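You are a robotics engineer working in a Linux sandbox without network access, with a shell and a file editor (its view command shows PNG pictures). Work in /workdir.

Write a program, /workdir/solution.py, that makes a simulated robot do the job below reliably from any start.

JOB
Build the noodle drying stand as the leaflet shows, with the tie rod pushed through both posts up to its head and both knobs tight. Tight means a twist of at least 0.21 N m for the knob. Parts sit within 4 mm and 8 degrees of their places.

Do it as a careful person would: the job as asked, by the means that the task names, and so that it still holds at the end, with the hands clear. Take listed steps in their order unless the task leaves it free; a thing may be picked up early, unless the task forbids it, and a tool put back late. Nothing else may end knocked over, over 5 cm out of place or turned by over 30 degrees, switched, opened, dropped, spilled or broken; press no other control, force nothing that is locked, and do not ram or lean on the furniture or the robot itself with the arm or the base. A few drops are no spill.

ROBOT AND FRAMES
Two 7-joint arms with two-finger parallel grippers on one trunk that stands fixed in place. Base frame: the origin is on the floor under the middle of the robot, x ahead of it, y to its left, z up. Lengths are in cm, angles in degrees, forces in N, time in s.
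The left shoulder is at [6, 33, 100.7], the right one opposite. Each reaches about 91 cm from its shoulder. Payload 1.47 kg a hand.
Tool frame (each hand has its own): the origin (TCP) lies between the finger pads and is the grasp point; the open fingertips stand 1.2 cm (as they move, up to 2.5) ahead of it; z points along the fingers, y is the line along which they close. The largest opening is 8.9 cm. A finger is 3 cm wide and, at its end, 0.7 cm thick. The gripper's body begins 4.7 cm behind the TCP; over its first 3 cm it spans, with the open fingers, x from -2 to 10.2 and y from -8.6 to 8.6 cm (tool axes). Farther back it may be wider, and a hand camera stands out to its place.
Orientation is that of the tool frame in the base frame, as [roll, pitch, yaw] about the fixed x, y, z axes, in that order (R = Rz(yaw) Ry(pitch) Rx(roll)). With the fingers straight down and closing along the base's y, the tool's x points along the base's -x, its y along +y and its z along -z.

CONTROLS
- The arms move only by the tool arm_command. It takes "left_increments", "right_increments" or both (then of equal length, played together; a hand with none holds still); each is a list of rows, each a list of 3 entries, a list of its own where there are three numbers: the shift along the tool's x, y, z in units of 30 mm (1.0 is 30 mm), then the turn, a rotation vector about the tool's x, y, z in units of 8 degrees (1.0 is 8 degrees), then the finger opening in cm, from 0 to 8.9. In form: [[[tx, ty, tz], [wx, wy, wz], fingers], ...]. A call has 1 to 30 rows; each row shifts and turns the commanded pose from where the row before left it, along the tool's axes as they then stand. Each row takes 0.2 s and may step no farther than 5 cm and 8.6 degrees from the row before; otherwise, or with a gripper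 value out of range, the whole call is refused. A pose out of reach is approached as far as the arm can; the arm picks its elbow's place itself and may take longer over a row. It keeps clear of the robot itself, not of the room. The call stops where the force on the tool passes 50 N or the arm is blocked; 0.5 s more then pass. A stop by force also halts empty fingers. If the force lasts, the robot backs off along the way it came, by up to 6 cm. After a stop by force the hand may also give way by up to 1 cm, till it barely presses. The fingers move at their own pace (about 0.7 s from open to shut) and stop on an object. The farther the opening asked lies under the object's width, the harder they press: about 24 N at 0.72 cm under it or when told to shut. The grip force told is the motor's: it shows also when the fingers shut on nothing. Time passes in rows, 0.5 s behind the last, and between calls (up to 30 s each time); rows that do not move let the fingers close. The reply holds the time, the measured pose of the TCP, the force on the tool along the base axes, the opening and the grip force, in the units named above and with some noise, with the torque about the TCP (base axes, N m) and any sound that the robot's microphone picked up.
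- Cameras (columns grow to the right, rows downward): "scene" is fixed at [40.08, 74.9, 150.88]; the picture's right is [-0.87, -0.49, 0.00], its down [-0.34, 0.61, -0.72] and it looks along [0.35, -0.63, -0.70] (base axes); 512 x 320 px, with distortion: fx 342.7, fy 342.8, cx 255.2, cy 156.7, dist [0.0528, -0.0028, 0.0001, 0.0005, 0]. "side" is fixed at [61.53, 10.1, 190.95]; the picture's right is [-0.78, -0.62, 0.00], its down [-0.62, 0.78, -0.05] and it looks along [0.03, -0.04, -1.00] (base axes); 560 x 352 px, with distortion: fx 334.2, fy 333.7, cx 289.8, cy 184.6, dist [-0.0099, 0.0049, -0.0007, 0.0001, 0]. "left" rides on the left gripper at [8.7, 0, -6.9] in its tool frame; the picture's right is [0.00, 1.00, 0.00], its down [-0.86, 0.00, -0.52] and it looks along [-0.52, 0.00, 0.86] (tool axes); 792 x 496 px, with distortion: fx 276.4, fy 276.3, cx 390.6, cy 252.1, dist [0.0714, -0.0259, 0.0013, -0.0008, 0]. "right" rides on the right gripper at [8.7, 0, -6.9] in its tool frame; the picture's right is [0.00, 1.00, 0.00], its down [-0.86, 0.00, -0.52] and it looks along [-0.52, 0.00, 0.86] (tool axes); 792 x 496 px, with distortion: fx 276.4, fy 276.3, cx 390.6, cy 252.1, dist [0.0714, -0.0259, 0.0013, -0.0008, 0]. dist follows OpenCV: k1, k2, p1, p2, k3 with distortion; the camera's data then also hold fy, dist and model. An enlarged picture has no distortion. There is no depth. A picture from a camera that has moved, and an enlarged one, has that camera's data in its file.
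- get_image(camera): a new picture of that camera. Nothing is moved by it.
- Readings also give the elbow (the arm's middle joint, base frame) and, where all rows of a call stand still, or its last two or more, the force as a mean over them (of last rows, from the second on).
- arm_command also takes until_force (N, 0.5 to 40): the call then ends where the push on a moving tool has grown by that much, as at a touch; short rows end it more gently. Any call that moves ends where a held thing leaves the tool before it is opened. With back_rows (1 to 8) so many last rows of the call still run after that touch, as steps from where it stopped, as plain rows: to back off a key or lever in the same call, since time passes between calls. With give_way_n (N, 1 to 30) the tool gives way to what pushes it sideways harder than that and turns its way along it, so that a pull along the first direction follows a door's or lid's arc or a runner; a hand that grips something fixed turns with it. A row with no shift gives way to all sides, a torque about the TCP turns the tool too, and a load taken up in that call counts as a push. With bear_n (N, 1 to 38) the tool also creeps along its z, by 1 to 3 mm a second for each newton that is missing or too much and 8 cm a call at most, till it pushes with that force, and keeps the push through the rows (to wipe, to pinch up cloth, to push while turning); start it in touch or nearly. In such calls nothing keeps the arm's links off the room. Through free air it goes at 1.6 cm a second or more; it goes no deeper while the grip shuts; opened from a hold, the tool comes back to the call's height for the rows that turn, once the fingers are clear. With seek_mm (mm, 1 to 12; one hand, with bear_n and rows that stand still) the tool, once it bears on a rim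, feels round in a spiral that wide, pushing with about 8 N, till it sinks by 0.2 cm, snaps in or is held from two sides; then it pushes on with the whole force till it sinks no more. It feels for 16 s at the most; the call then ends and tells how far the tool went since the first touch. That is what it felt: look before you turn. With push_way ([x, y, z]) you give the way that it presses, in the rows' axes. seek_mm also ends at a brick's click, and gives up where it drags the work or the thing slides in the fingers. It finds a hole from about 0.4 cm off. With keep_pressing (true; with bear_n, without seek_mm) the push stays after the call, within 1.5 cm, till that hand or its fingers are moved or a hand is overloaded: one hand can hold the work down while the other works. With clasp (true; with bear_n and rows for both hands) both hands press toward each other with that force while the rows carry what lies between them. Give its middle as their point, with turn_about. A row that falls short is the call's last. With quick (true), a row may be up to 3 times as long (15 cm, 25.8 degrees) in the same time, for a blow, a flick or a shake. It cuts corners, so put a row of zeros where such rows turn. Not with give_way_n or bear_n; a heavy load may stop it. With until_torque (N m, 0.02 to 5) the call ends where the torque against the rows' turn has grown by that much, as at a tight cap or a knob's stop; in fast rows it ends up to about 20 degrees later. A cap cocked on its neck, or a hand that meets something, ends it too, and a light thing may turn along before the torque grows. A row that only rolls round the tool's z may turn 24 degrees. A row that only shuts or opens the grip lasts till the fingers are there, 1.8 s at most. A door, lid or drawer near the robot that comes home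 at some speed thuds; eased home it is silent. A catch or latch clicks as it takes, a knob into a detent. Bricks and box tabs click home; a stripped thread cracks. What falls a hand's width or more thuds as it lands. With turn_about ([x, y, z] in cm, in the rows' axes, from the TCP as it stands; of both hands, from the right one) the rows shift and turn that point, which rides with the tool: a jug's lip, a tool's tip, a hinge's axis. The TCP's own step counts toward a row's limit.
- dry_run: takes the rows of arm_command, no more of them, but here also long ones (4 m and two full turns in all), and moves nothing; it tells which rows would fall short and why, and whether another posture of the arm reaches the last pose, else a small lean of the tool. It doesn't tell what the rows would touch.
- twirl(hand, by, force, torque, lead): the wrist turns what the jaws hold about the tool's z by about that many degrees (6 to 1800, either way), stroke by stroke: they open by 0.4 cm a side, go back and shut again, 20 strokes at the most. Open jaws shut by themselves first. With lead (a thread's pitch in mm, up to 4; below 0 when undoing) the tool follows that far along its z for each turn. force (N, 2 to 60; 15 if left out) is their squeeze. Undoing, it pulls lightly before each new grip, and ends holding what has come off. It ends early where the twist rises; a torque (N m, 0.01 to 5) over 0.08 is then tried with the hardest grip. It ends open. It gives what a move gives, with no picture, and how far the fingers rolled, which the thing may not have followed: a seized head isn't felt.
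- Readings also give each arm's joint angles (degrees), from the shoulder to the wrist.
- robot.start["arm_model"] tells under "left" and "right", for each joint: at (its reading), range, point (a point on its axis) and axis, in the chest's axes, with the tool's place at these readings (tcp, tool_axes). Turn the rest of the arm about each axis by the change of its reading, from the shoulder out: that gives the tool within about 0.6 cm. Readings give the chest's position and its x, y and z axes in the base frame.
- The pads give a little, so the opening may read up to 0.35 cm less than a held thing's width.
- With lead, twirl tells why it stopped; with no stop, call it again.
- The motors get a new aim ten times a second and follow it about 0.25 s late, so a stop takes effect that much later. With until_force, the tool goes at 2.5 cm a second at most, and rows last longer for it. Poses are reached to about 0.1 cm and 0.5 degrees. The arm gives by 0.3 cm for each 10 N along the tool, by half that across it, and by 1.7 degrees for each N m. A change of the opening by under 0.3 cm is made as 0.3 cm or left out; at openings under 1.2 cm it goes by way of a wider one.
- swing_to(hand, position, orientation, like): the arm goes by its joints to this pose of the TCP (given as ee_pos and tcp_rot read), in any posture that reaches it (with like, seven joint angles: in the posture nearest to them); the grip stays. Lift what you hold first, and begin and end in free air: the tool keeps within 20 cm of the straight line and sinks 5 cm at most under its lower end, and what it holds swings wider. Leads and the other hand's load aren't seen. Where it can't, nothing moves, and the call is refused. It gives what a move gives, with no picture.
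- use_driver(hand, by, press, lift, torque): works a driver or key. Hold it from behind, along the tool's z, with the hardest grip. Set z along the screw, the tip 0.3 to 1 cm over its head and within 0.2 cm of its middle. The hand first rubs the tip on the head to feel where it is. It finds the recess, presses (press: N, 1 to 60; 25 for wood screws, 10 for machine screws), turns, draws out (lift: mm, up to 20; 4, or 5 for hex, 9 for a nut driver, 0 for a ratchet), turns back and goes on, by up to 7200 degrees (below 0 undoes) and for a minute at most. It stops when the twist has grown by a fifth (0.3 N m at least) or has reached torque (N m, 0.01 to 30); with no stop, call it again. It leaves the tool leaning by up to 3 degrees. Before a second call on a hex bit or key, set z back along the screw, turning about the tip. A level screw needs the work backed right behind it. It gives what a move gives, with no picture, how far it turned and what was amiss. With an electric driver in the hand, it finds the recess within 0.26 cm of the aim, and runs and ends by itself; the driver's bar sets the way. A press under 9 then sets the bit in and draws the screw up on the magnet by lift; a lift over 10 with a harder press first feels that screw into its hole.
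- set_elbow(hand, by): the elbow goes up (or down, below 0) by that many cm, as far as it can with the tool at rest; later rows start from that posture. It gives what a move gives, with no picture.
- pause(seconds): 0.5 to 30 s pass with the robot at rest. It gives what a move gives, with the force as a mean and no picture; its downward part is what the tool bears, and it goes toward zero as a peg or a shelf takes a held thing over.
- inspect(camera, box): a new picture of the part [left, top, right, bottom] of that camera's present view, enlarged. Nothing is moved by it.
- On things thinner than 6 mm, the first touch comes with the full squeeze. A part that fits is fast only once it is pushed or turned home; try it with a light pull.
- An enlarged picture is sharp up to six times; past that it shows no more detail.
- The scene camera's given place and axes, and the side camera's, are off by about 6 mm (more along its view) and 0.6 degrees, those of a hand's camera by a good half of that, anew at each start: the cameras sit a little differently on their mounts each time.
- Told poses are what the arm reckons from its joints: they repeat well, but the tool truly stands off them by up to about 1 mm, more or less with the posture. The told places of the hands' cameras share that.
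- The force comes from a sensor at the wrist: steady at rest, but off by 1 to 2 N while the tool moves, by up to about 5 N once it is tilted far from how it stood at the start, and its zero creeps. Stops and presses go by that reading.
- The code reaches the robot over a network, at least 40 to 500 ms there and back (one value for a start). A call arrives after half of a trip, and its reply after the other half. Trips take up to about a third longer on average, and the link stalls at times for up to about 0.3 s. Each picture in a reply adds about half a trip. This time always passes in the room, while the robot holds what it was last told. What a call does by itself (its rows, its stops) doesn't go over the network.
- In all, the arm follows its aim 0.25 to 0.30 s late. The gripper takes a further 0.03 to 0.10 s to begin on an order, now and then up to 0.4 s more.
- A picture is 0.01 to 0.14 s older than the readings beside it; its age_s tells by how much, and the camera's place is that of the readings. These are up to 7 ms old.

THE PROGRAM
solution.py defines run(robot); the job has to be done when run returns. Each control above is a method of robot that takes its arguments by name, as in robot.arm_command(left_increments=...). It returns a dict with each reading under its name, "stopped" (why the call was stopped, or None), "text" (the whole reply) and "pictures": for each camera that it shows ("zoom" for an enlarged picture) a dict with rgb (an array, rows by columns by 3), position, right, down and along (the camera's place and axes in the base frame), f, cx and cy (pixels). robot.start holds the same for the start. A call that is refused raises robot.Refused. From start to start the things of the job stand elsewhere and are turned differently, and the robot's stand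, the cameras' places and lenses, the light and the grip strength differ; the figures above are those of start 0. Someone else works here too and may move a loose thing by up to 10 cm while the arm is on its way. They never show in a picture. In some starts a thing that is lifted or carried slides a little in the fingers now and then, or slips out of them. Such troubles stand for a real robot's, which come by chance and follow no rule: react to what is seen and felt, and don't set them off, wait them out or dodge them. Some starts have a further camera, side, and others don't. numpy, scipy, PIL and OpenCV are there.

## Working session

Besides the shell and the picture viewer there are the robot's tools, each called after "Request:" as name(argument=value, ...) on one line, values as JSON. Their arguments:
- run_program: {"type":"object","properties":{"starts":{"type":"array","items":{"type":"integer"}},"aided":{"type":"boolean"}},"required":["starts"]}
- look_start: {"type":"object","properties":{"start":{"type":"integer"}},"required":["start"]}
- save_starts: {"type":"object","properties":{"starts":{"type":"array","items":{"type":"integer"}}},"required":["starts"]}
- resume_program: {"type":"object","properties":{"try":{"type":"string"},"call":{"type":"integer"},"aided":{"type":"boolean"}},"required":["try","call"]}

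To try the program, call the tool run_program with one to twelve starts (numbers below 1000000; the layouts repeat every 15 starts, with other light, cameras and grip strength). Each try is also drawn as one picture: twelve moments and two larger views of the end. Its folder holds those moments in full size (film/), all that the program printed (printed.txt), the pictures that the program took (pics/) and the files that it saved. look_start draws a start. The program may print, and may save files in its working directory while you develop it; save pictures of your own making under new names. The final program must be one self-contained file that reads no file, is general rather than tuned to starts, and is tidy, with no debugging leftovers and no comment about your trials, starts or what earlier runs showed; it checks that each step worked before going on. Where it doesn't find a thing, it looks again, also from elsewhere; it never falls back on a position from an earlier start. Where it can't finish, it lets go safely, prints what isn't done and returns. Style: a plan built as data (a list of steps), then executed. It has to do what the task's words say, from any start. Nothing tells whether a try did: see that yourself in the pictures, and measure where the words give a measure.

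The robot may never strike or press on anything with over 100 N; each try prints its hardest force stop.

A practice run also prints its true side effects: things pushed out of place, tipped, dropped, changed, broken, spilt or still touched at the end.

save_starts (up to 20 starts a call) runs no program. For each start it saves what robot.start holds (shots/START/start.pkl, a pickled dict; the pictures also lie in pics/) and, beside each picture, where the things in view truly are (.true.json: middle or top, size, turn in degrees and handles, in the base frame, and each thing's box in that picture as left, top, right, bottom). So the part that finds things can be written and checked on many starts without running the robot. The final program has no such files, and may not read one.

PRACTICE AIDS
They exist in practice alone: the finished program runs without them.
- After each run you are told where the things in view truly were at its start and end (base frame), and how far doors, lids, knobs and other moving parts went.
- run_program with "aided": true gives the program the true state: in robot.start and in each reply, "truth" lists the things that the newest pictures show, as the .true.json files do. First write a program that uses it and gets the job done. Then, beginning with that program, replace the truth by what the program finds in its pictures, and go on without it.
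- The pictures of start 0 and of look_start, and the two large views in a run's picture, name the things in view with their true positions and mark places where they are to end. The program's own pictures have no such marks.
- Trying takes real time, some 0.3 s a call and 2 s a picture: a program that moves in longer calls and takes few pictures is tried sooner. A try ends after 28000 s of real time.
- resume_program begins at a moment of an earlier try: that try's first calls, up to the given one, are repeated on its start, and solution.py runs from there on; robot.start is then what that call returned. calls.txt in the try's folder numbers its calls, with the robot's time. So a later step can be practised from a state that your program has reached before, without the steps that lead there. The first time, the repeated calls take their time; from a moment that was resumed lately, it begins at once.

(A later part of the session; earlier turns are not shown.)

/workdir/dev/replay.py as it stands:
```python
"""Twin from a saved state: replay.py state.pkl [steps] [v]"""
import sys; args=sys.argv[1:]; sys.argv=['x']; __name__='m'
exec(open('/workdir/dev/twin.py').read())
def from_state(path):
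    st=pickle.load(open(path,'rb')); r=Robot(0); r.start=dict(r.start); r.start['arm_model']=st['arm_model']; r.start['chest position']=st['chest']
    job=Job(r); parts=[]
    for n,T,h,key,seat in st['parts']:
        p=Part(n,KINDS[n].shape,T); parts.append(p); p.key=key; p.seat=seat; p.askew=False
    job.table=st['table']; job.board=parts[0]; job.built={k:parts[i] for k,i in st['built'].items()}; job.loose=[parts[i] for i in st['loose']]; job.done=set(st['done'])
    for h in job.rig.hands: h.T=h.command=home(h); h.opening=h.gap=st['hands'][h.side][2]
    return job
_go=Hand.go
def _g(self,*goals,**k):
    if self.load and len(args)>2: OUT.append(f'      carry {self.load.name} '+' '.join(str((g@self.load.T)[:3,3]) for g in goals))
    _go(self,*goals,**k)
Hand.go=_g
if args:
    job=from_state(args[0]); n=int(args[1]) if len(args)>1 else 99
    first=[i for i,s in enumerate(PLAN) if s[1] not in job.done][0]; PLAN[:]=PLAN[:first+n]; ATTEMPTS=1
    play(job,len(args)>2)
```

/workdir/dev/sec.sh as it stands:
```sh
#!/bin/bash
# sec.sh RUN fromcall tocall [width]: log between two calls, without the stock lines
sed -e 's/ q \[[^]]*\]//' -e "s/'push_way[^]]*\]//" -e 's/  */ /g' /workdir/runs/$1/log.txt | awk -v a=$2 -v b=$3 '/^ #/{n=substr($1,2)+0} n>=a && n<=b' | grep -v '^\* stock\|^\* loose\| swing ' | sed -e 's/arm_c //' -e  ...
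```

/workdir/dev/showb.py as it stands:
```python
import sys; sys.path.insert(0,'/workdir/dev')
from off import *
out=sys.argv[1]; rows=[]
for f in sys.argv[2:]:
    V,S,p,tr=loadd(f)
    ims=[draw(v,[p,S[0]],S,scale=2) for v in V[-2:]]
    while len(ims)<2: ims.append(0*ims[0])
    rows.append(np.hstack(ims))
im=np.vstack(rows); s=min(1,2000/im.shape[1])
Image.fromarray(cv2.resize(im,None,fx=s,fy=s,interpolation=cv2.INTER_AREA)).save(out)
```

Request:
run_program(starts=[107,108,109,110,111,112,113,114], aided=true)

```text
start 107: the program ran to its end; ended at 1985 s after 909 calls; force stops 0; side effects: none; picture: runs/035_start107/film.png
truly, at the start (base frame, cm): base board middle [70.9, -1.1, 75.7], turned -87.0 degrees; post middle [70.3, -21.5, 75.1], turned -86.0 degrees; notched bar middle [77.2, -31.6, 75.0], turned -91.0 degrees; post middle [69.7, -26.8, 75.1], turned -89.0 degrees; notched bar middle [77.1, -37.4, 75.0], turned -91.0 degrees; tie rod middle [74.5, -45.1, 75.8], turned -103.0 degrees; drying rod middle [73.5, 41.2, 75.8], turned -89.0 degrees; drying rod middle [73.6, 37.1, 75.8], turned -89.0 degrees; drying rod middle [73.7, 32.9, 75.8], turned -89.0 degrees; drying rod middle [73.8, 28.6, 75.8], turned -89.0 degrees; drying rod middle [73.9, 24.5, 75.8], turned -89.0 degrees; drying rod middle [74.0, 20.2, 75.8], turned -89.0 degrees; flour pan middle [86.8, 5.6, 75.1], turned -95.0 degrees; knob middle [57.7, 2.9, 75.1], turned -92.0 degrees; knob middle [58.6, -6.1, 75.1], turned -119.0 degrees
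truly, at the end (base frame, cm): base board middle [71.0, 0.2, 75.7], turned -86.0 degrees; post middle [70.2, 13.2, 86.1], turned -86.0 degrees; notched bar middle [70.2, 13.2, 94.9], turned -86.0 degrees; post middle [71.9, -12.8, 86.1], turned -86.0 degrees; notched bar middle [71.9, -12.8, 94.9], turned -86.0 degrees; tie rod middle [71.1, -0.8, 84.3], turned 4.0 degrees; drying rod middle [74.7, 0.2, 95.5], turned -176.0 degrees; drying rod middle [61.4, -0.3, 95.5], turned -176.0 degrees; drying rod middle [77.6, 0.7, 95.5], turned -176.0 degrees; drying rod middle [64.4, -0.2, 95.5], turned -176.0 degrees; drying rod middle [80.7, 0.8, 95.5], turned -176.0 degrees; drying rod middle [67.4, 0.0, 95.5], turned -176.0 degrees; flour pan middle [71.1, 0.1, 78.0], turned -86.0 degrees; knob middle [70.2, 13.2, 97.0], turned -32.0 degrees; knob middle [71.9, -12.8, 97.0], turned -86.0 degrees
left bar: the board is no longer where it was
   at call 208
left bar: the bar does not go into its place
   at call 302
left bar: the board is no longer where it was
   at call 351
drying rod at +9.6 cm: the rod is off its place by [ 0.33 -0.03 -0.46] cm
   at call 685
drying rod at +6.6 cm: the bar is not seen where it should be
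   at call 745
drying rod at +3.6 cm: the bar is not seen where it should be
   at call 846
The stand is built.
end at call 909 t 1985 cpu 159

start 108: the program ran to its end; ended at 1277 s after 652 calls; force stops 0; side effects: none; picture: runs/035_start108/film.png
truly, at the start (base frame, cm): base board middle [70.7, 0.8, 75.7], turned -88.0 degrees; post middle [70.9, -19.6, 75.1], turned -83.0 degrees; notched bar middle [72.2, -31.3, 75.0], turned -89.0 degrees; post middle [68.3, -26.2, 75.1], turned -85.0 degrees; notched bar middle [74.6, -39.1, 75.0], turned -91.0 degrees; tie rod middle [72.2, -45.6, 75.8], turned -99.0 degrees; drying rod middle [76.0, 44.5, 75.8], turned -107.0 degrees; drying rod middle [74.8, 40.5, 75.8], turned -107.0 degrees; drying rod middle [73.6, 36.5, 75.8], turned -107.0 degrees; drying rod middle [72.4, 32.4, 75.8], turned -107.0 degrees; drying rod middle [71.2, 28.4, 75.8], turned -107.0 degrees; drying rod middle [69.9, 24.3, 75.8], turned -107.0 degrees; flour pan middle [88.0, 3.7, 75.1], turned -87.0 degrees; knob middle [58.6, 10.7, 75.1], turned -98.0 degrees; knob middle [56.5, -1.0, 75.1], turned -82.0 degrees
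truly, at the end (base frame, cm): base board middle [70.8, 2.1, 75.7], turned -87.0 degrees; post middle [70.1, 15.0, 86.1], turned -86.0 degrees; notched bar middle [70.1, 15.0, 94.9], turned -87.0 degrees; post middle [71.6, -10.9, 86.1], turned -86.0 degrees; notched bar middle [71.6, -10.9, 94.9], turned -87.0 degrees; tie rod middle [70.9, 1.4, 84.3], turned 3.0 degrees; drying rod middle [74.5, 2.1, 95.5], turned -177.0 degrees; drying rod middle [61.3, 1.6, 95.5], turned -177.0 degrees; drying rod middle [77.4, 2.6, 95.5], turned -177.0 degrees; drying rod middle [64.2, 1.7, 95.5], turned -177.0 degrees; drying rod middle [80.4, 2.6, 95.5], turned -177.0 degrees; drying rod middle [67.2, 1.9, 95.5], turned -177.0 degrees; flour pan middle [71.0, 2.0, 78.0], turned -87.0 degrees; knob middle [70.1, 15.0, 97.0], turned -65.0 degrees; knob middle [71.6, -10.9, 97.0], turned -49.0 degrees
The stand is built.
end at call 652 t 1277 cpu 85

start 109: the program ran to its end; ended at 1409 s after 700 calls; force stops 0; side effects: none; picture: runs/035_start109/film.png
truly, at the start (base frame, cm): base board middle [70.7, 1.3, 75.7], turned -90.0 degrees; post middle [66.0, -17.5, 75.1], turned -90.0 degrees; notched bar middle [70.8, -31.5, 75.0], turned -90.0 degrees; post middle [73.5, -25.7, 75.1], turned -100.0 degrees; notched bar middle [68.6, -38.6, 75.0], turned -106.0 degrees; tie rod middle [76.8, -46.5, 75.8], turned -89.0 degrees; drying rod middle [74.7, 46.7, 75.8], turned -86.0 degrees; drying rod middle [75.0, 42.6, 75.8], turned -86.0 degrees; drying rod middle [75.3, 38.4, 75.8], turned -86.0 degrees; drying rod middle [75.6, 34.1, 75.8], turned -86.0 degrees; drying rod middle [75.9, 30.0, 75.8], turned -86.0 degrees; drying rod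 middle [76.2, 25.7, 75.8], turned -86.0 degrees; flour pan middle [85.8, -5.2, 75.1], turned -90.0 degrees; knob middle [56.8, 2.8, 75.1], turned -72.0 degrees; knob middle [57.0, 8.7, 75.1], turned -98.0 degrees
truly, at the end (base frame, cm): base board middle [71.0, 2.7, 75.7], turned -89.0 degrees; post middle [71.2, -10.2, 86.1], turned -89.0 degrees; notched bar middle [70.7, 15.7, 94.9], turned -89.0 degrees; post middle [70.8, 15.7, 86.1], turned -89.0 degrees; notched bar middle [71.2, -10.3, 94.9], turned -90.0 degrees; tie rod middle [71.0, 2.2, 84.3], turned 1.0 degrees; drying rod middle [74.5, 2.8, 95.5], turned -179.0 degrees; drying rod middle [61.3, 2.7, 95.5], turned -179.0 degrees; drying rod middle [77.5, 3.0, 95.5], turned -179.0 degrees; drying rod middle [64.3, 2.7, 95.5], turned -179.0 degrees; drying rod middle [80.5, 2.9, 95.5], turned -179.0 degrees; drying rod middle [67.4, 2.8, 95.5], turned -179.0 degrees; flour pan middle [71.0, 2.7, 78.0], turned -89.0 degrees; knob middle [71.2, -10.2, 97.0], turned -40.0 degrees; knob middle [70.8, 15.7, 97.0], turned -41.0 degrees
drying rod at -3.6 cm: the rod slipped out of the fingers
   at call 484
drying rod at -6.6 cm: the rod slipped out of the fingers
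   at call 558
The stand is built.
end at call 700 t 1409 cpu 116

start 110: the program ran to its end; ended at 628 s after 290 calls; force stops 0; side effects: none; picture: runs/035_start110/film.png
truly, at the start (base frame, cm): base board middle [70.6, 2.5, 75.7], turned -87.0 degrees; post middle [68.7, -17.3, 75.1], turned -90.0 degrees; notched bar middle [65.6, -32.1, 75.0], turned -91.0 degrees; post middle [73.2, -24.7, 75.1], turned -93.0 degrees; notched bar middle [76.2, -38.8, 75.0], turned -86.0 degrees; tie rod middle [72.2, -45.8, 75.8], turned -83.0 degrees; drying rod middle [71.4, 45.9, 75.8], turned -74.0 degrees; drying rod middle [72.5, 41.9, 75.8], turned -74.0 degrees; drying rod middle [73.6, 37.9, 75.8], turned -74.0 degrees; drying rod middle [74.8, 33.8, 75.8], turned -74.0 degrees; drying rod middle [75.9, 29.8, 75.8], turned -74.0 degrees; drying rod middle [77.1, 25.7, 75.8], turned -74.0 degrees; flour pan middle [88.8, -7.4, 75.1], turned -90.0 degrees; knob middle [56.9, 10.1, 75.1], turned -77.0 degrees; knob middle [56.1, 0.9, 75.1], turned -110.0 degrees
truly, at the end (base frame, cm): base board middle [70.6, 2.5, 75.7], turned -87.0 degrees; post middle [70.1, 15.5, 86.1], turned -87.0 degrees; notched bar middle [65.6, -32.1, 75.0], turned -91.0 degrees; post middle [71.2, -10.0, 86.1], turned -87.0 degrees; notched bar middle [76.2, -38.8, 75.0], turned -86.0 degrees; tie rod middle [71.2, -2.4, 83.4], turned 6.0 degrees; drying rod middle [71.4, 45.9, 75.8], turned -74.0 degrees; drying rod middle [72.5, 41.9, 75.8], turned -74.0 degrees; drying rod middle [73.6, 37.9, 75.8], turned -74.0 degrees; drying rod middle [74.8, 33.8, 75.8], turned -74.0 degrees; drying rod middle [75.9, 29.8, 75.8], turned -74.0 degrees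; drying rod middle [77.1, 25.7, 75.8], turned -74.0 degrees; flour pan middle [70.8, 2.6, 78.0], turned -88.0 degrees; knob middle [56.9, 10.1, 75.1], turned -77.0 degrees; knob middle [56.1, 0.9, 75.1], turned -110.0 degrees
tie rod through the left post: the post is not seen where it should be
   at call 148
tie rod through the left post: the post is not seen where it should be
   at call 187
tie rod through the left post: the fingers did not close on the tie rod
   at call 220
tie rod through the left post: the fingers did not close on the tie rod
   at call 252
tie rod through the left post: the fingers did not close on the tie rod
   at call 284
Not done: tie rod through the left post, tie rod up to its head, left bar, right bar, left knob on its stud, left knob tight, right knob on its stud, right knob tight, posts upright, drying rod at -3.6 cm, drying rod at +9.6 cm, drying rod at -6.6 cm, drying rod at +6.6 cm, drying rod at -9.6 cm, drying rod at +3.6 cm, last look, hands clear
end at call 290 t 628 cpu 70

start 111: the program ran to its end; ended at 704 s after 337 calls; force stops 0; side effects: none; picture: runs/035_start111/film.png
truly, at the start (base frame, cm): base board middle [70.6, 1.8, 75.7], turned -94.0 degrees; post middle [65.4, -21.5, 75.1], turned -88.0 degrees; notched bar middle [70.8, -31.5, 75.0], turned -90.0 degrees; post middle [71.7, -26.5, 75.1], turned -92.0 degrees; notched bar middle [68.8, -36.9, 75.0], turned -90.0 degrees; tie rod middle [73.6, -43.6, 75.8], turned -83.0 degrees; drying rod middle [76.9, 46.3, 75.8], turned -89.0 degrees; drying rod middle [77.0, 42.2, 75.8], turned -89.0 degrees; drying rod middle [77.1, 38.0, 75.8], turned -89.0 degrees; drying rod middle [77.1, 33.7, 75.8], turned -89.0 degrees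; drying rod middle [77.2, 29.6, 75.8], turned -89.0 degrees; drying rod middle [77.3, 25.3, 75.8], turned -89.0 degrees; flour pan middle [86.6, -5.8, 75.1], turned -86.0 degrees; knob middle [57.5, 5.1, 75.1], turned -85.0 degrees; knob middle [56.6, -7.2, 75.1], turned -56.0 degrees
truly, at the end (base frame, cm): base board middle [70.7, 1.8, 75.7], turned -94.0 degrees; post middle [71.6, 14.8, 86.1], turned -94.0 degrees; notched bar middle [70.8, -31.5, 75.0], turned -90.0 degrees; post middle [69.8, -11.2, 86.1], turned -94.0 degrees; notched bar middle [68.8, -36.9, 75.0], turned -90.0 degrees; tie rod middle [67.6, -13.6, 78.3], turned 23.0 degrees; drying rod middle [76.9, 46.3, 75.8], turned -89.0 degrees; drying rod middle [77.0, 42.2, 75.8], turned -89.0 degrees; drying rod middle [77.1, 38.0, 75.8], turned -89.0 degrees; drying rod middle [77.1, 33.7, 75.8], turned -89.0 degrees; drying rod middle [77.2, 29.6, 75.8], turned -89.0 degrees; drying rod middle [77.3, 25.3, 75.8], turned -89.0 degrees; flour pan middle [70.7, 1.9, 78.0], turned -94.0 degrees; knob middle [57.5, 5.1, 75.1], turned -85.0 degrees; knob middle [56.6, -7.2, 75.1], turned -56.0 degrees
tie rod through the right post: the tie rod does not slide in
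   at call 145
tie rod through the left post: the tie rod is not seen where it should be
   at call 220
tie rod through the left post: the tie rod is not seen where it should be
   at call 248
tie rod through the left post: the tie rod is not seen where it should be
   at call 276
tie rod through the left post: the tie rod is not seen where it should be
   at call 304
tie rod through the left post: the tie rod is not seen where it should be
   at call 332
Not done: tie rod through the left post, tie rod up to its head, left bar, right bar, left knob on its stud, left knob tight, right knob on its stud, right knob tight, posts upright, drying rod at -3.6 cm, drying rod at +9.6 cm, drying rod at -6.6 cm, drying rod at +6.6 cm, drying rod at -9.6 cm, drying rod at +3.6 cm, last look, hands clear
end at call 337 t 704 cpu 82

start 112: the program ran to its end; ended at 1174 s after 620 calls; force stops 0; side effects: none; picture: runs/035_start112/film.png
truly, at the start (base frame, cm): base board middle [70.4, 2.3, 75.7], turned -85.0 degrees; post middle [72.2, -20.5, 75.1], turned -85.0 degrees; notched bar middle [72.3, -32.7, 75.0], turned -89.0 degrees; post middle [67.3, -26.5, 75.1], turned -89.0 degrees; notched bar middle [71.7, -37.0, 75.0], turned -89.0 degrees; tie rod middle [73.4, -45.9, 75.8], turned -75.0 degrees; drying rod middle [77.2, 45.0, 75.8], turned -94.0 degrees; drying rod middle [76.9, 40.9, 75.8], turned -94.0 degrees; drying rod middle [76.6, 36.7, 75.8], turned -94.0 degrees; drying rod middle [76.3, 32.4, 75.8], turned -94.0 degrees; drying rod middle [76.1, 28.3, 75.8], turned -94.0 degrees; drying rod middle [75.8, 24.1, 75.8], turned -94.0 degrees; flour pan middle [86.6, 3.3, 75.1], turned -85.0 degrees; knob middle [58.0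, 7.1, 75.1], turned -93.0 degrees; knob middle [55.5, -2.9, 75.1], turned -81.0 degrees
truly, at the end (base frame, cm): base board middle [70.4, 3.4, 75.7], turned -85.0 degrees; post middle [69.2, 16.3, 86.1], turned -85.0 degrees; notched bar middle [69.2, 16.4, 94.9], turned -85.0 degrees; post middle [71.7, -9.5, 86.1], turned -84.0 degrees; notched bar middle [71.7, -9.5, 94.9], turned -85.0 degrees; tie rod middle [70.5, 2.8, 84.3], turned 5.0 degrees; drying rod middle [74.1, 3.7, 95.5], turned -175.0 degrees; drying rod middle [60.9, 2.5, 95.5], turned -175.0 degrees; drying rod middle [77.0, 4.2, 95.5], turned -174.0 degrees; drying rod middle [63.9, 2.8, 95.5], turned -175.0 degrees; drying rod middle [79.9, 4.2, 95.5], turned -175.0 degrees; drying rod middle [66.8, 3.1, 95.5], turned -175.0 degrees; flour pan middle [70.4, 3.3, 78.0], turned -85.0 degrees; knob middle [69.2, 16.3, 97.0], turned -38.0 degrees; knob middle [71.7, -9.5, 97.0], turned -42.0 degrees
The stand is built.
end at call 620 t 1174 cpu 84

start 113: the program ran to its end; ended at 1582 s after 763 calls; force stops 0; side effects: none; picture: runs/035_start113/film.png
truly, at the start (base frame, cm): base board middle [69.1, 0.5, 75.7], turned -89.0 degrees; post middle [64.8, -20.1, 75.1], turned -95.0 degrees; notched bar middle [71.5, -31.7, 75.0], turned -91.0 degrees; post middle [67.6, -26.5, 75.1], turned -94.0 degrees; notched bar middle [75.8, -37.1, 75.0], turned -86.0 degrees; tie rod middle [81.8, -46.7, 75.8], turned -78.0 degrees; drying rod middle [69.6, 42.4, 75.8], turned -83.0 degrees; drying rod middle [70.1, 38.3, 75.8], turned -83.0 degrees; drying rod middle [70.7, 34.1, 75.8], turned -83.0 degrees; drying rod middle [71.2, 29.9, 75.8], turned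 -83.0 degrees; drying rod middle [71.7, 25.8, 75.8], turned -83.0 degrees; drying rod middle [72.3, 21.6, 75.8], turned -83.0 degrees; flour pan middle [86.2, 3.9, 75.1], turned -103.0 degrees; knob middle [57.0, 1.7, 75.1], turned -91.0 degrees; knob middle [56.3, -4.8, 75.1], turned -97.0 degrees; rod holder middle [70.9, 32.0, 74.9], turned -83.0 degrees
truly, at the end (base frame, cm): base board middle [69.3, 1.7, 75.7], turned -88.0 degrees; post middle [68.9, 14.7, 86.1], turned -88.0 degrees; notched bar middle [69.0, 14.7, 94.9], turned -88.0 degrees; post middle [69.7, -11.3, 86.1], turned -88.0 degrees; notched bar middle [69.7, -11.3, 94.9], turned -88.0 degrees; tie rod middle [69.3, 1.1, 84.3], turned 2.0 degrees; drying rod middle [59.7, 1.4, 95.5], turned -178.0 degrees; drying rod middle [76.0, 1.8, 95.5], turned -179.0 degrees; drying rod middle [62.8, 1.5, 95.5], turned -178.0 degrees; drying rod middle [78.9, 1.9, 95.5], turned -179.0 degrees; drying rod middle [65.8, 1.6, 95.5], turned -178.0 degrees; drying rod middle [72.5, 18.7, 74.6], turned 93.0 degrees; flour pan middle [69.4, 1.5, 78.0], turned -88.0 degrees; knob middle [68.9, 14.7, 97.0], turned -29.0 degrees; knob middle [69.7, -11.3, 97.0], turned -62.0 degrees
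drying rod at -3.6 cm: the rod slipped out of the fingers
   at call 488
drying rod at -9.6 cm: the rod is off its place by [-0.01 -0.02 -0.38] cm
   at call 619
drying rod at +3.6 cm: no grasp of the rod is clear
   at call 651
drying rod at +3.6 cm: no grasp of the rod is clear
   at call 679
drying rod at +3.6 cm: no grasp of the rod is clear
   at call 707
drying rod at +3.6 cm: no grasp of the rod is clear
   at call 735
drying rod at +3.6 cm: no grasp of the rod is clear
   at call 763
Not done: drying rod at +3.6 cm, last look, hands clear
end at call 763 t 1582 cpu 128

start 114: the program ran to its end; ended at 1432 s after 682 calls; force stops 0; side effects: none; picture: runs/035_start114/film.png
truly, at the start (base frame, cm): base board middle [70.9, 0.6, 75.7], turned -95.0 degrees; post middle [74.4, -21.3, 75.1], turned -86.0 degrees; notched bar middle [70.0, -32.6, 75.0], turned -91.0 degrees; post middle [69.4, -27.5, 75.1], turned -90.0 degrees; notched bar middle [72.8, -40.4, 75.0], turned -88.0 degrees; tie rod middle [70.4, -47.9, 75.8], turned -102.0 degrees; drying rod middle [75.2, 46.5, 75.8], turned -101.0 degrees; drying rod middle [74.4, 42.5, 75.8], turned -101.0 degrees; drying rod middle [73.6, 38.4, 75.8], turned -101.0 degrees; drying rod middle [72.8, 34.2, 75.8], turned -101.0 degrees; drying rod middle [72.1, 30.1, 75.8], turned -101.0 degrees; drying rod middle [71.2, 25.9, 75.8], turned -101.0 degrees; flour pan middle [87.5, 2.6, 75.1], turned -91.0 degrees; knob middle [58.1, 12.1, 75.1], turned -92.0 degrees; knob middle [55.8, -3.1, 75.1], turned -90.0 degrees
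truly, at the end (base frame, cm): base board middle [71.1, 2.0, 75.7], turned -94.0 degrees; post middle [72.1, 14.9, 86.1], turned -94.0 degrees; notched bar middle [72.1, 14.9, 94.9], turned -95.0 degrees; post middle [70.1, -11.0, 86.1], turned -94.0 degrees; notched bar middle [70.1, -11.0, 94.9], turned -94.0 degrees; tie rod middle [71.1, 1.4, 84.3], turned -5.0 degrees; drying rod middle [74.8, 1.7, 95.5], turned 176.0 degrees; drying rod middle [61.6, 2.7, 95.5], turned 176.0 degrees; drying rod middle [77.6, 1.6, 95.5], turned 176.0 degrees; drying rod middle [64.6, 2.5, 95.5], turned 176.0 degrees; drying rod middle [80.7, 1.1, 95.5], turned 176.0 degrees; drying rod middle [67.5, 2.2, 95.5], turned 175.0 degrees; flour pan middle [71.2, 1.9, 78.0], turned -94.0 degrees; knob middle [72.1, 14.9, 97.0], turned -43.0 degrees; knob middle [70.1, -11.0, 97.0], turned -58.0 degrees
drying rod at -6.6 cm: the rod is off its place by [-0.    0.34  0.12] cm
   at call 576
The stand is built.
end at call 682 t 1432 cpu 94
```

```bash
cd /workdir; for s in 034_start103 035_start109 035_start113 035_start108; do echo "-- $s"; awk '/===== drying rod/{p=1; print} p' runs/$s/log.txt | grep -a -B1 -A1 'gap 1.[12].* 1  $\|gap 1.[12].* 1 $' | grep -a 'gap 1.[89].*until_force.: 5\|left the' | sed -e 's/ q \[[^]]*\]//' -e 's/  */ /g' | cut -c1-130 | head -9; done; python3 dev/replay.py runs/035_start109/state_47*.pkl 6 v | grep -v carry; python3 dev/replay.py runs/035_start108/$(ls runs/035_start108 | grep state | tail -7 | head -1) 6 v | grep -v carry
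```

```text
-- 034_start103
 #486 1000s arm_c l [76.92 24.65 77.77] f [ 0.4 -0.7 -0.2] tq [0.07 0.03 0.08] gap 1.89 6 {'until_force': 5} 
 #488 1003s arm_c l [76.94 24.66 81.73] f [ 0.4 -1. -0.2] tq [0.09 0.02 0.1 ] gap 0.0 2 ['stopped in row 2 (left hand): the held t
 #516 1056s arm_c l [78.33 22.06 77.3 ] f [-1.1 1. 3.7] tq [0.14 0.09 0.03] gap 1.89 6 {'until_force': 5} 
 #538 1091s arm_c l [76.09 28.09 77.97] f [ 0.5 -0.9 -0.3] tq [0.09 0.02 0.11] gap 1.89 6 {'until_force': 5} 
 #560 1126s arm_c l [75.32 32.13 77.97] f [ 0.2 -0.9 0. ] tq [0.09 0.02 0.11] gap 1.89 6 {'until_force': 5} 
 #562 1129s arm_c l [75.29 32.1 81.93] f [ 0.5 -0.9 -0.4] tq [0.09 0.02 0.11] gap 0.0 3 ['stopped in row 3 (left hand): the held t
 #590 1181s arm_c l [75.42 32.14 77.94] f [ 0.3 -1.1 -0.3] tq [0.11 0. 0.14] gap 1.89 5 {'until_force': 5} 
 #612 1213s arm_c l [74.78 36.3 77.87] f [ 0.3 -0.9 -0.2] tq [0.08 0. 0.1 ] gap 1.89 6 {'until_force': 5} 
 #634 1248s arm_c l [73.86 40.44 77.85] f [ 0.3 -1. -0.1] tq [0.1 0.03 0.12] gap 1.89 6 {'until_force': 5} 
-- 035_start109
 #482 1039s arm_c l [75.13 25.62 77.94] f [ 0.9 -0.4 1.5] tq [0.02 0.22 0.06] gap 1.89 5 {'until_force': 5} 
 #484 1041s arm_c l [75.06 25.58 81.97] f [ 0.7 -0.2 1.6] tq [0.01 0.22 0.04] gap 0.0 3 ['stopped in row 3 (left hand): the held t
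 #512 1100s arm_c l [75.35 25.68 77.92] f [ 1.1 -0.5 1.4] tq [0.02 0.23 0.08] gap 1.89 5 {'until_force': 5} 
 #534 1136s arm_c l [74.92 29.85 77.99] f [ 1. -0.3 1.9] tq [0.01 0.28 0.06] gap 1.89 5 {'until_force': 5} 
 #556 1170s arm_c l [74.5 33.84 77.93] f [ 0.6 -0.3 1.4] tq [0.01 0.19 0.04] gap 1.89 5 {'until_force': 5} 
 #587 1231s arm_c l [74.54 33.81 77.92] f [ 0.8 -0.5 1.3] tq [0.04 0.19 0.07] gap 1.89 6 {'until_force': 5} 
 #609 1265s arm_c l [74.42 38.11 77.87] f [ 0.6 -0.4 1.2] tq [0.03 0.17 0.06] gap 1.89 5 {'until_force': 5} 
 #646 1318s arm_c l [74. 42.29 77.81] f [ 0.7 -0.5 1.2] tq [0.04 0.18 0.07] gap 1.89 6 {'until_force': 5} 
 #668 1353s arm_c l [73.72 46.41 77.9 ] f [0.9 0.2 1.2] tq [-0.02 0.2 0. ] gap 1.89 6 {'until_force': 5} 
-- 035_start113
 #486 1063s arm_c l [71.24 22.11 77.81] f [0.3 1.1 0.3] tq [-0.12 0.07 -0.09] gap 1.93 6 {'until_force': 5} 
 #517 1127s arm_c l [70.67 25.58 77.84] f [0.4 0.9 0.1] tq [-0.12 0.07 -0.06] gap 1.88 6 {'until_force': 5} 
 #539 1164s arm_c l [70.2 29.6 77.86] f [0.3 0.8 0.3] tq [-0.11 0.07 -0.04] gap 1.88 5 {'until_force': 5} 
 #561 1200s arm_c l [69.73 33.8 77.89] f [0.1 1. 0.1] tq [-0.13 0.03 -0.06] gap 1.88 5 {'until_force': 5} 
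 #583 1235s arm_c l [69.25 37.95 77.86] f [ 0.1 0.9 -0.1] tq [-0.13 0.02 -0.06] gap 1.88 5 {'until_force': 5} 
 #605 1270s arm_c l [68.71 41.99 77.8 ] f [0.1 0.8 0. ] tq [-0.12 0.03 -0.05] gap 1.88 6 {'until_force': 5} 
-- 035_start108
 #496 1041s arm_c l [68.93 24.61 77.9 ] f [ 0.2 0.1 -0.4] tq [-0.02 -0.03 0.01] gap 1.88 6 {'until_force': 5} 
 #518 1074s arm_c l [70.33 28.54 77.82] f [ 0.4 0.6 -0.4] tq [-0.08 -0.01 -0.05] gap 1.88 6 {'until_force': 5} 
 #540 1108s arm_c l [71.44 32.49 77.75] f [ 0.6 0.4 -0.6] tq [-0.08 -0.01 -0.05] gap 1.88 5 {'until_force': 5} 
 #562 1142s arm_c l [72.61 36.65 77.94] f [ 0.3 0.5 -0.4] tq [-0.08 -0.02 -0.04] gap 1.88 5 {'until_force': 5} 
 #602 1197s arm_c l [73.77 40.6 77.92] f [ 0.5 0.6 -0.5] tq [-0.08 -0.03 -0.06] gap 1.88 5 {'until_force': 5} 
 #624 1229s arm_c l [74.93 44.51 77.92] f [ 0.6 0.7 -0.2] tq [-0.08 0.02 -0.08] gap 1.88 6 {'until_force': 5} 
 FAILED 7s
== drying rod at -3.6 cm
   pick left rod at [75.2 25.6 78. ] z[ 0.8  0.1 -0.6] y[ 0.1 -1.  -0. ] play 0.35
   drop left at [67.4  3.6 97.6] z[ 0.  -0.8 -0.6] x[ 0.  -0.6  0.8] 
== drying rod at +9.6 cm
   pick left rod at [74.9 29.9 78. ] z[ 0.8  0.1 -0.6] y[ 0.1 -1.  -0. ] play 0.35
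   drop left at [79.5  3.8 97.3] z[ 0.3 -0.8 -0.6] x[-0.4 -0.6  0.7] 
== drying rod at -6.6 cm
   pick left rod at [74.6 34.  77.9] z[ 0.8  0.1 -0.6] y[ 0.1 -1.   0. ] play 0.35
   drop left at [64.4  3.6 97.6] z[ 0.  -0.8 -0.6] x[ 0.  -0.6  0.8] 
== drying rod at +6.6 cm
   pick left rod at [74.3 38.3 77.9] z[ 0.8  0.1 -0.6] y[ 0.1 -1.   0. ] play 0.35
   drop left at [76.7  3.8 97.4] z[ 0.3 -0.8 -0.6] x[-0.3 -0.6  0.7] 
== drying rod at -9.6 cm
   pick left rod at [73.9 42.5 77.9] z[ 0.8  0.1 -0.6] y[ 0.1 -1.  -0. ] play 0.35
   drop left at [61.4  3.5 97.6] z[ 0.  -0.8 -0.6] x[ 0.  -0.6  0.8] 
== drying rod at +3.6 cm
   pick left rod at [73.6 46.6 77.9] z[ 0.8  0.1 -0.6] y[ 0.1 -1.  -0. ] play 0.35
   drop left at [74.2  3.7 97.6] z[ 0.1 -0.8 -0.6] x[-0.1 -0.6  0.8] 
 FAILED 8s
== drying rod at -3.6 cm
   pick left rod at [69.1 24.5 77.9] z[ 0.7 -0.2 -0.6] y[-0.3 -1.  -0. ] play 0.35
   drop left at [67.2  2.8 97.6] z[ 0.  -0.8 -0.6] x[ 0.  -0.6  0.8] 
== drying rod at +9.6 cm
   pick left rod at [70.3 28.7 77.9] z[ 0.7 -0.2 -0.6] y[-0.3 -1.  -0. ] play 0.35
   drop left at [79.3  3.4 97.3] z[ 0.4 -0.7 -0.6] x[-0.3 -0.7  0.7] 
== drying rod at -6.6 cm
   pick left rod at [71.5 32.6 77.9] z[ 0.7 -0.2 -0.6] y[-0.3 -1.   0. ] play 0.35
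   drop left at [64.2  2.6 97.6] z[ 0.  -0.8 -0.6] x[ 0.  -0.6  0.8] 
== drying rod at +6.6 cm
   pick left rod at [72.7 36.7 77.9] z[ 0.7 -0.2 -0.6] y[-0.3 -1.  -0. ] play 0.35
   drop left at [76.5  3.3 97.4] z[ 0.3 -0.8 -0.6] x[-0.3 -0.7  0.7] 
== drying rod at -9.6 cm
   pick left rod at [73.9 40.7 77.9] z[ 0.7 -0.2 -0.6] y[-0.3 -1.   0. ] play 0.35
   drop left at [61.2  2.4 97.6] z[ 0.  -0.8 -0.6] x[ 0.  -0.6  0.8] 
== drying rod at +3.6 cm
   pick left rod at [75.1 44.7 77.8] z[ 0.7 -0.2 -0.6] y[-0.3 -1.   0. ] play 0.35
   drop left at [74.   3.1 97.5] z[ 0.2 -0.8 -0.6] x[-0.1 -0.6  0.8] 
```

```bash
cd /workdir && dev/sec.sh 035_start111 108 150 170 | sed -e 's/tq \[[^]]*\]//' | cut -c1-140 | head -64
```

```text
 #109 229s r [69.66 -44.15 81.43] f [0.5 0.8 -1.2]  gap 2.41 3 
* tie rod 0.71 254 [0.5 0.21 0.13 0.36 -0.76 0.] | est-true [0.19 0.15 -0.29] tie rod yaw -83.0 tilt 90
 #111 230s r [69.76 -44.06 79.66] f [0. 0.6 -1.6]  gap 2.41 1 
 #112 233s r [69.81 -43.98 77.05] f [0.3 0.8 -0.9]  gap 2.41 6 {'until_force': 5} 
 #113 234s r [69.8 -43.97 77.04] f [0. 0.9 -1.]  gap 1.19 1 
 #114 235s r [69.75 -43.97 81.1] f [0.3 0.7 -2.5]  gap 1.19 2 
 #115 238s r [67.52 -34.72 85.76] f [-0.2 -0.7 -1.7]  gap 1.19 11 
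 #116 239s r [67.67 -32.47 85.84] f [0.1 -0.7 -1.5]  gap 1.19 1 
* board 0.87 378 [-0.07 0.08 -0.01 0. -0. -0.06]
* post 0.93 204 [0.02 -0.04 -0.03 0.08 0.29 -0.08] | est-true [-0.01 0.16 -0.07] post yaw -94.0 tilt 0
* post on board [0.02 -13.02 -1.95 0.08 0.29 -0.08]
* tie rod 0.98 260 [-0.29 -0.11 -0.01 -0.33 0.47 -0.03] | est-true [0.04 0.18 -0.07] tie rod yaw -4.0 tilt 89
* aim error [-0.31 -0.15 -0.08 -0.33 0.51 -0.15]
 #119 241s r [67.63 -32.43 85.59] f [-0.2 -0.9 -1.1]  gap 1.19 1 
 #120 243s l [55.28 -11.59 85.23] f [-1.2 -0.1 1.3]  gap 0.0 1 
 #121 245s l [55.32 -11.64 108.] f [-1.4 -0.1 1.3]  gap 0.0 6 
 #123 252s l [76.22 15.97 81.59] f [0.1 -1.4 2.5]  gap 0.0 15 
 #124 255s l [76.11 15.91 79.55] f [-0.3 -1.4 3.]  gap 0.0 11 {'until_force': 3} ["stopped in row 11 (left hand): F
 #125 256s l [76.19 15.91 79.51] f [-7.2 0.2 18.2]  gap 0.0 3 {'bear_n': 20, 'keep_pressing': True, } 
 #126 258s r [67.77 -30.42 85.68] f [0.2 -4. -1.5]  gap 1.19 8 {'until_force': 9} 
 #127 261s r [68.01 -27.77 86.02] f [0.2 -5.6 -1.5]  gap 1.19 10 {'until_force': 9} 
 #128 263s r [68.13 -26.64 86.] f [-0.3 -3.2 -1.5]  gap 1.19 28 {'until_force': 9} ["stopped in row 9 (right hand): F
* bound at 4.94 0
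 #129 264s r [67.96 -27.32 85.98] f [0.3 -0.3 -1.9]  gap 1.19 3 
 #130 266s r [68.06 -26.69 86.] f [0. -2.5 -1.6]  gap 1.19 29 {'until_force': 9} ["stopped in row 7 (right hand): F
* bound at 4.89 0
 #131 268s r [67.96 -27.44 85.9] f [0. -0.5 -1.9]  gap 1.19 3 
 #132 270s r [68.15 -26.62 85.95] f [-0.2 -3.3 -1.7]  gap 1.19 29 {'until_force': 11} ["stopped in row 8 (right hand): F
* bound at 4.97 -0.30
 #133 271s r [67.95 -27.32 86.1] f [0.3 -0.3 -2.1]  gap 1.19 3 
 #134 274s r [68.09 -26.61 86.03] f [0.3 -2.8 -1.5]  gap 1.19 29 {'until_force': 11} ["stopped in row 8 (right hand): F
* bound at 4.97 0.30
 #135 275s r [68.02 -27.31 85.85] f [0.3 -0.3 -1.1]  gap 1.19 3 
 #136 277s r [68.13 -26.56 85.82] f [-0.7 -3.4 -1.1]  gap 1.19 29 {'until_force': 12} ["stopped in row 9 (right hand): F
* bound at 5.02 -0.60
 #137 279s r [67.91 -27.29 86.08] f [0.3 -0.2 -2.1]  gap 1.19 3 
 #138 281s r [68.13 -26.52 86.11] f [0. -3. -1.7]  gap 1.19 29 {'until_force': 12} ["stopped in row 9 (right hand): F
* bound at 5.05 0.60
 #139 282s r [68. -27.24 85.77] f [-0.3 -0.6 -2.]  gap 1.19 3 
 #140 285s r [68.16 -26.54 85.72] f [-0.4 -3.2 -1.5]  gap 1.19 29 {'until_force': 12} ["stopped in row 9 (right hand): F
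* bound at 5.06 -0.90
 #141 286s r [68. -27.2 86.23] f [-0.4 0.1 -1.9]  gap 1.19 4 
 #142 289s r [68.12 -26.4 86.2] f [0.3 -3.3 -1.5]  gap 1.19 29 {'until_force': 12} ["stopped in row 9 (right hand): F
* bound at 5.16 0.90
 #143 290s r [67.96 -27.15 86.01] f [0.3 -0.2 -1.9]  gap 1.19 3 
 #144 293s r [68.17 -26.39 86.01] f [-0.2 -3. -2.1]  gap 1.19 29 {'until_force': 15} ["stopped in row 10 (right hand): F
* bound at 5.19 0
 #145 294s r [67.92 -27.07 85.95] f [0.1 0.4 -2.]  gap 1.19 3 
!!!!! trouble at call 145 the tie rod does not slide in | push_tie_rod:1573 < enter_tie_rod:1596 < carry_out:1927
 #146 301s r [68.04 -26.98 85.91] f [0.2 -0.4 -1.5]  gap 1.19 30 
 #147 308s r [67.89 -27.69 85.9] f [0.5 4.9 -3.2]  gap 1.19 30 
 #148 314s r [69.76 -43.97 81.17] f [-0.1 1. -3.]  gap 1.19 29 
 #149 318s r [69.71 -44.01 77.14] f [0.8 0.7 -0.5]  gap 1.19 17 {'until_force': 5} 
 #150 319s r [69.68 -44.03 77.04] f [0.6 1. -1.6]  gap 2.0 1 
```

```bash
cd /workdir && dev/sec.sh 035_start110 133 150 170 | sed -e 's/tq \[[^]]*\]//' | cut -c1-150; dev/sec.sh 035_start110 176 222 170 | sed -e 's/tq \[[^]]*\]//' | grep -v '^ #\(19\|20\)'| cut -c1-150; python3 dev/showb.py /tmp/a.png runs/035_start110/dbg_148_post.pkl runs/035_start110/dbg_21?_tierod.pkl
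```

```text
 #133 288s r [70.74 -16.78 89.62] f [0.6 0.3 -0.1]  gap 2.39 3 
 #134 289s r [70.96 -17.97 90.01] f [0.3 0.4 0.1]  gap 2.39 1 
===== tie rod through the left post from call 134 t 289
 #135 291s r [70.97 -18. 108.04] f [0.6 0.3 -0.4]  gap 2.8 5 
 #137 297s r [64.56 -3.49 88.57] f [0.2 0.9 0.2]  gap 2.8 5 
* board 0.97 315 [-0.05 0.19 0.13 -0. -0. -0.17]
* tie rod 0.79 139 [1.94 0.81 -1.06 2.58 -6.96 -0.66] | est-true [-0.15 0.27 0.11] tie rod yaw -2.0 tilt 97
* tie [1.83 0.78 14.26 2.82 -7.02 -0.] hole [3.17 1.23 40.74]
 #140 300s r [67.3 -4.59 87.5] f [0.5 -0.1 -0.1]  gap 2.8 1 
 #141 303s r [69.52 -4.62 86.23] f [0.6 0.2 0.]  gap 2.8 6 {'until_force': 5} 
 #142 304s r [69.49 -4.62 86.13] f [0.7 0.1 -0.2]  gap 1.16 1 
 #143 305s r [69.49 -4.62 86.13] f [0.6 0.2 -0.1]  gap 1.16 1 
 #144 307s r [69.55 -4.35 85.18] f [0.5 1. 0.]  gap 1.16 5 
 #145 314s r [69.29 5.46 84.77] f [0.7 -5. 0.1]  gap 1.16 28 {'until_force': 9} 
 #146 314s r [69.05 6.43 85.22] f [0.7 -5.1 -0.1]  gap 1.16 1 
* board 0.89 188 [-0.05 -0.04 -0.02 -0. 0. 0.08]
* post 0.59 125 [-0.01 0.12 -0.01 -0.16 4.47 -0.28] | est-true [0.66 0.3 0.05] post yaw -87.0 tilt 0
!!!!! trouble at call 148 the post is not seen where it should be | measure:1124 < measure_upright:1330 < look:1313 < aim:1346 < thread_tie_rod:1632 <
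 #149 318s r [69.11 6.41 85.22] f [0.2 0. -0.3]  gap 1.92 1 
 #150 322s r [63.93 5.44 88.31] f [0.4 0.1 -0.3]  gap 1.92 12 {'until_force': 8} 
 #176 382s r [64.16 6.07 88.46] f [0.7 0.1 0.3]  gap 2.8 5 
* board 0.88 309 [-0.06 -0.05 -0.15 -0. -0. 0.03]
* tie rod 0.77 181 [-0.29 -0.44 -0.22 -4.83 3.02 0.16] | est-true [-0.55 -0.02 0.38] tie rod yaw 7.0 tilt 82
* tie [-0.34 -0.55 24.86 -4.96 3.28 -0.] hole [-1.39 -2.07 30.1]
 #179 385s r [66.07 5.86 85.48] f [0.4 0.9 0.8]  gap 2.8 1 
 #180 387s r [68.12 5.69 83.66] f [0.7 0.3 0.4]  gap 2.8 6 {'until_force': 5} 
 #181 389s r [68.14 5.77 83.7] f [0.6 0.4 0.4]  gap 1.16 1 
 #182 390s r [68.12 5.6 83.8] f [0.4 2.8 0.8]  gap 1.16 1 
 #183 391s r [69.06 5.4 84.65] f [-0.3 2.1 -0.1]  gap 1.12 3 
 #184 392s r [69.14 5.37 84.7] f [0. 1.7 -0.2]  gap 1.12 1 {'until_force': 9} 
 #185 393s r [69.16 5.98 85.01] f [0.3 -2.7 -0.2]  gap 1.12 1 
* board 0.82 191 [-0.04 0.27 0.04 -0. 0. -0.04]
* post 0.55 125 [-0. 0.15 -0. 0.06 5.95 -0.97] | est-true [0.98 0.3 0.02] post yaw -87.0 tilt 0
!!!!! trouble at call 187 the post is not seen where it should be | measure:1124 < measure_upright:1330 < look:1313 < aim:1346 < thread_tie_rod:1632 <
 #188 396s r [69.06 6.17 85.] f [0. 0. -0.1]  gap 1.96 1 
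 #189 400s r [64.16 4.66 88.15] f [0.7 0.2 0.1]  gap 1.96 13 {'until_force': 8} 
* board 0.92 501 [0.11 -0.22 0.1 -0. -0. 0.01]
* views board | est-true [0.02 -0.06 0.21] base board yaw -87.0 tilt 0
===== tie rod through the left post from call 208 t 440
 #211 453s l [74.58 17.03 81.75] f [0.1 0.4 0.1]  gap 0.0 15 
 #212 456s l [74.63 17.01 79.77] f [0.4 -0.1 0.3]  gap 0.0 11 {'until_force': 3} ["stopped in row 11 (left hand): F
 #213 458s l [74.63 17.02 79.75] f [-9.1 3.2 19.3]  gap 0.0 3 {'bear_n': 20, 'keep_pressing': True, } 
 #215 463s r [64.21 5.58 88.48] f [0.5 0. 0.3]  gap 2.76 5 
* board 0.87 301 [-0.07 -0.03 -0.17 -0. -0. 0.01]
* tie rod 0.78 181 [-0.33 -0.56 0.18 -4.94 2.71 -0.] | est-true [-0.6 -0.07 0.43] tie rod yaw 8.0 tilt 82
* tie [-0.31 -0.54 24.77 -4.64 2.94 -0.] hole [-1.24 -1.91 30.21]
 #218 467s r [66.13 5.79 85.42] f [0.6 -0.1 0.4]  gap 2.76 1 
 #219 469s r [68.23 5.79 83.98] f [0.4 -0.1 0.1]  gap 2.76 6 {'until_force': 5} 
 #220 470s r [68.19 5.85 84.02] f [0.7 0.1 0.3]  gap 0.0 1 
!!!!! trouble at call 220 the fingers did not close on the tie rod | close_on:1296 < thread_tie_rod:1623 < carry_out:1927
 #221 473s r [65.39 4.94 89.27] f [0.5 -0.2 0.1]  gap 0.0 13 {'until_force': 8} 
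 #222 475s r [65.33 4.82 108.08] f [0.6 0. 0.3]  gap 0.0 5 
```

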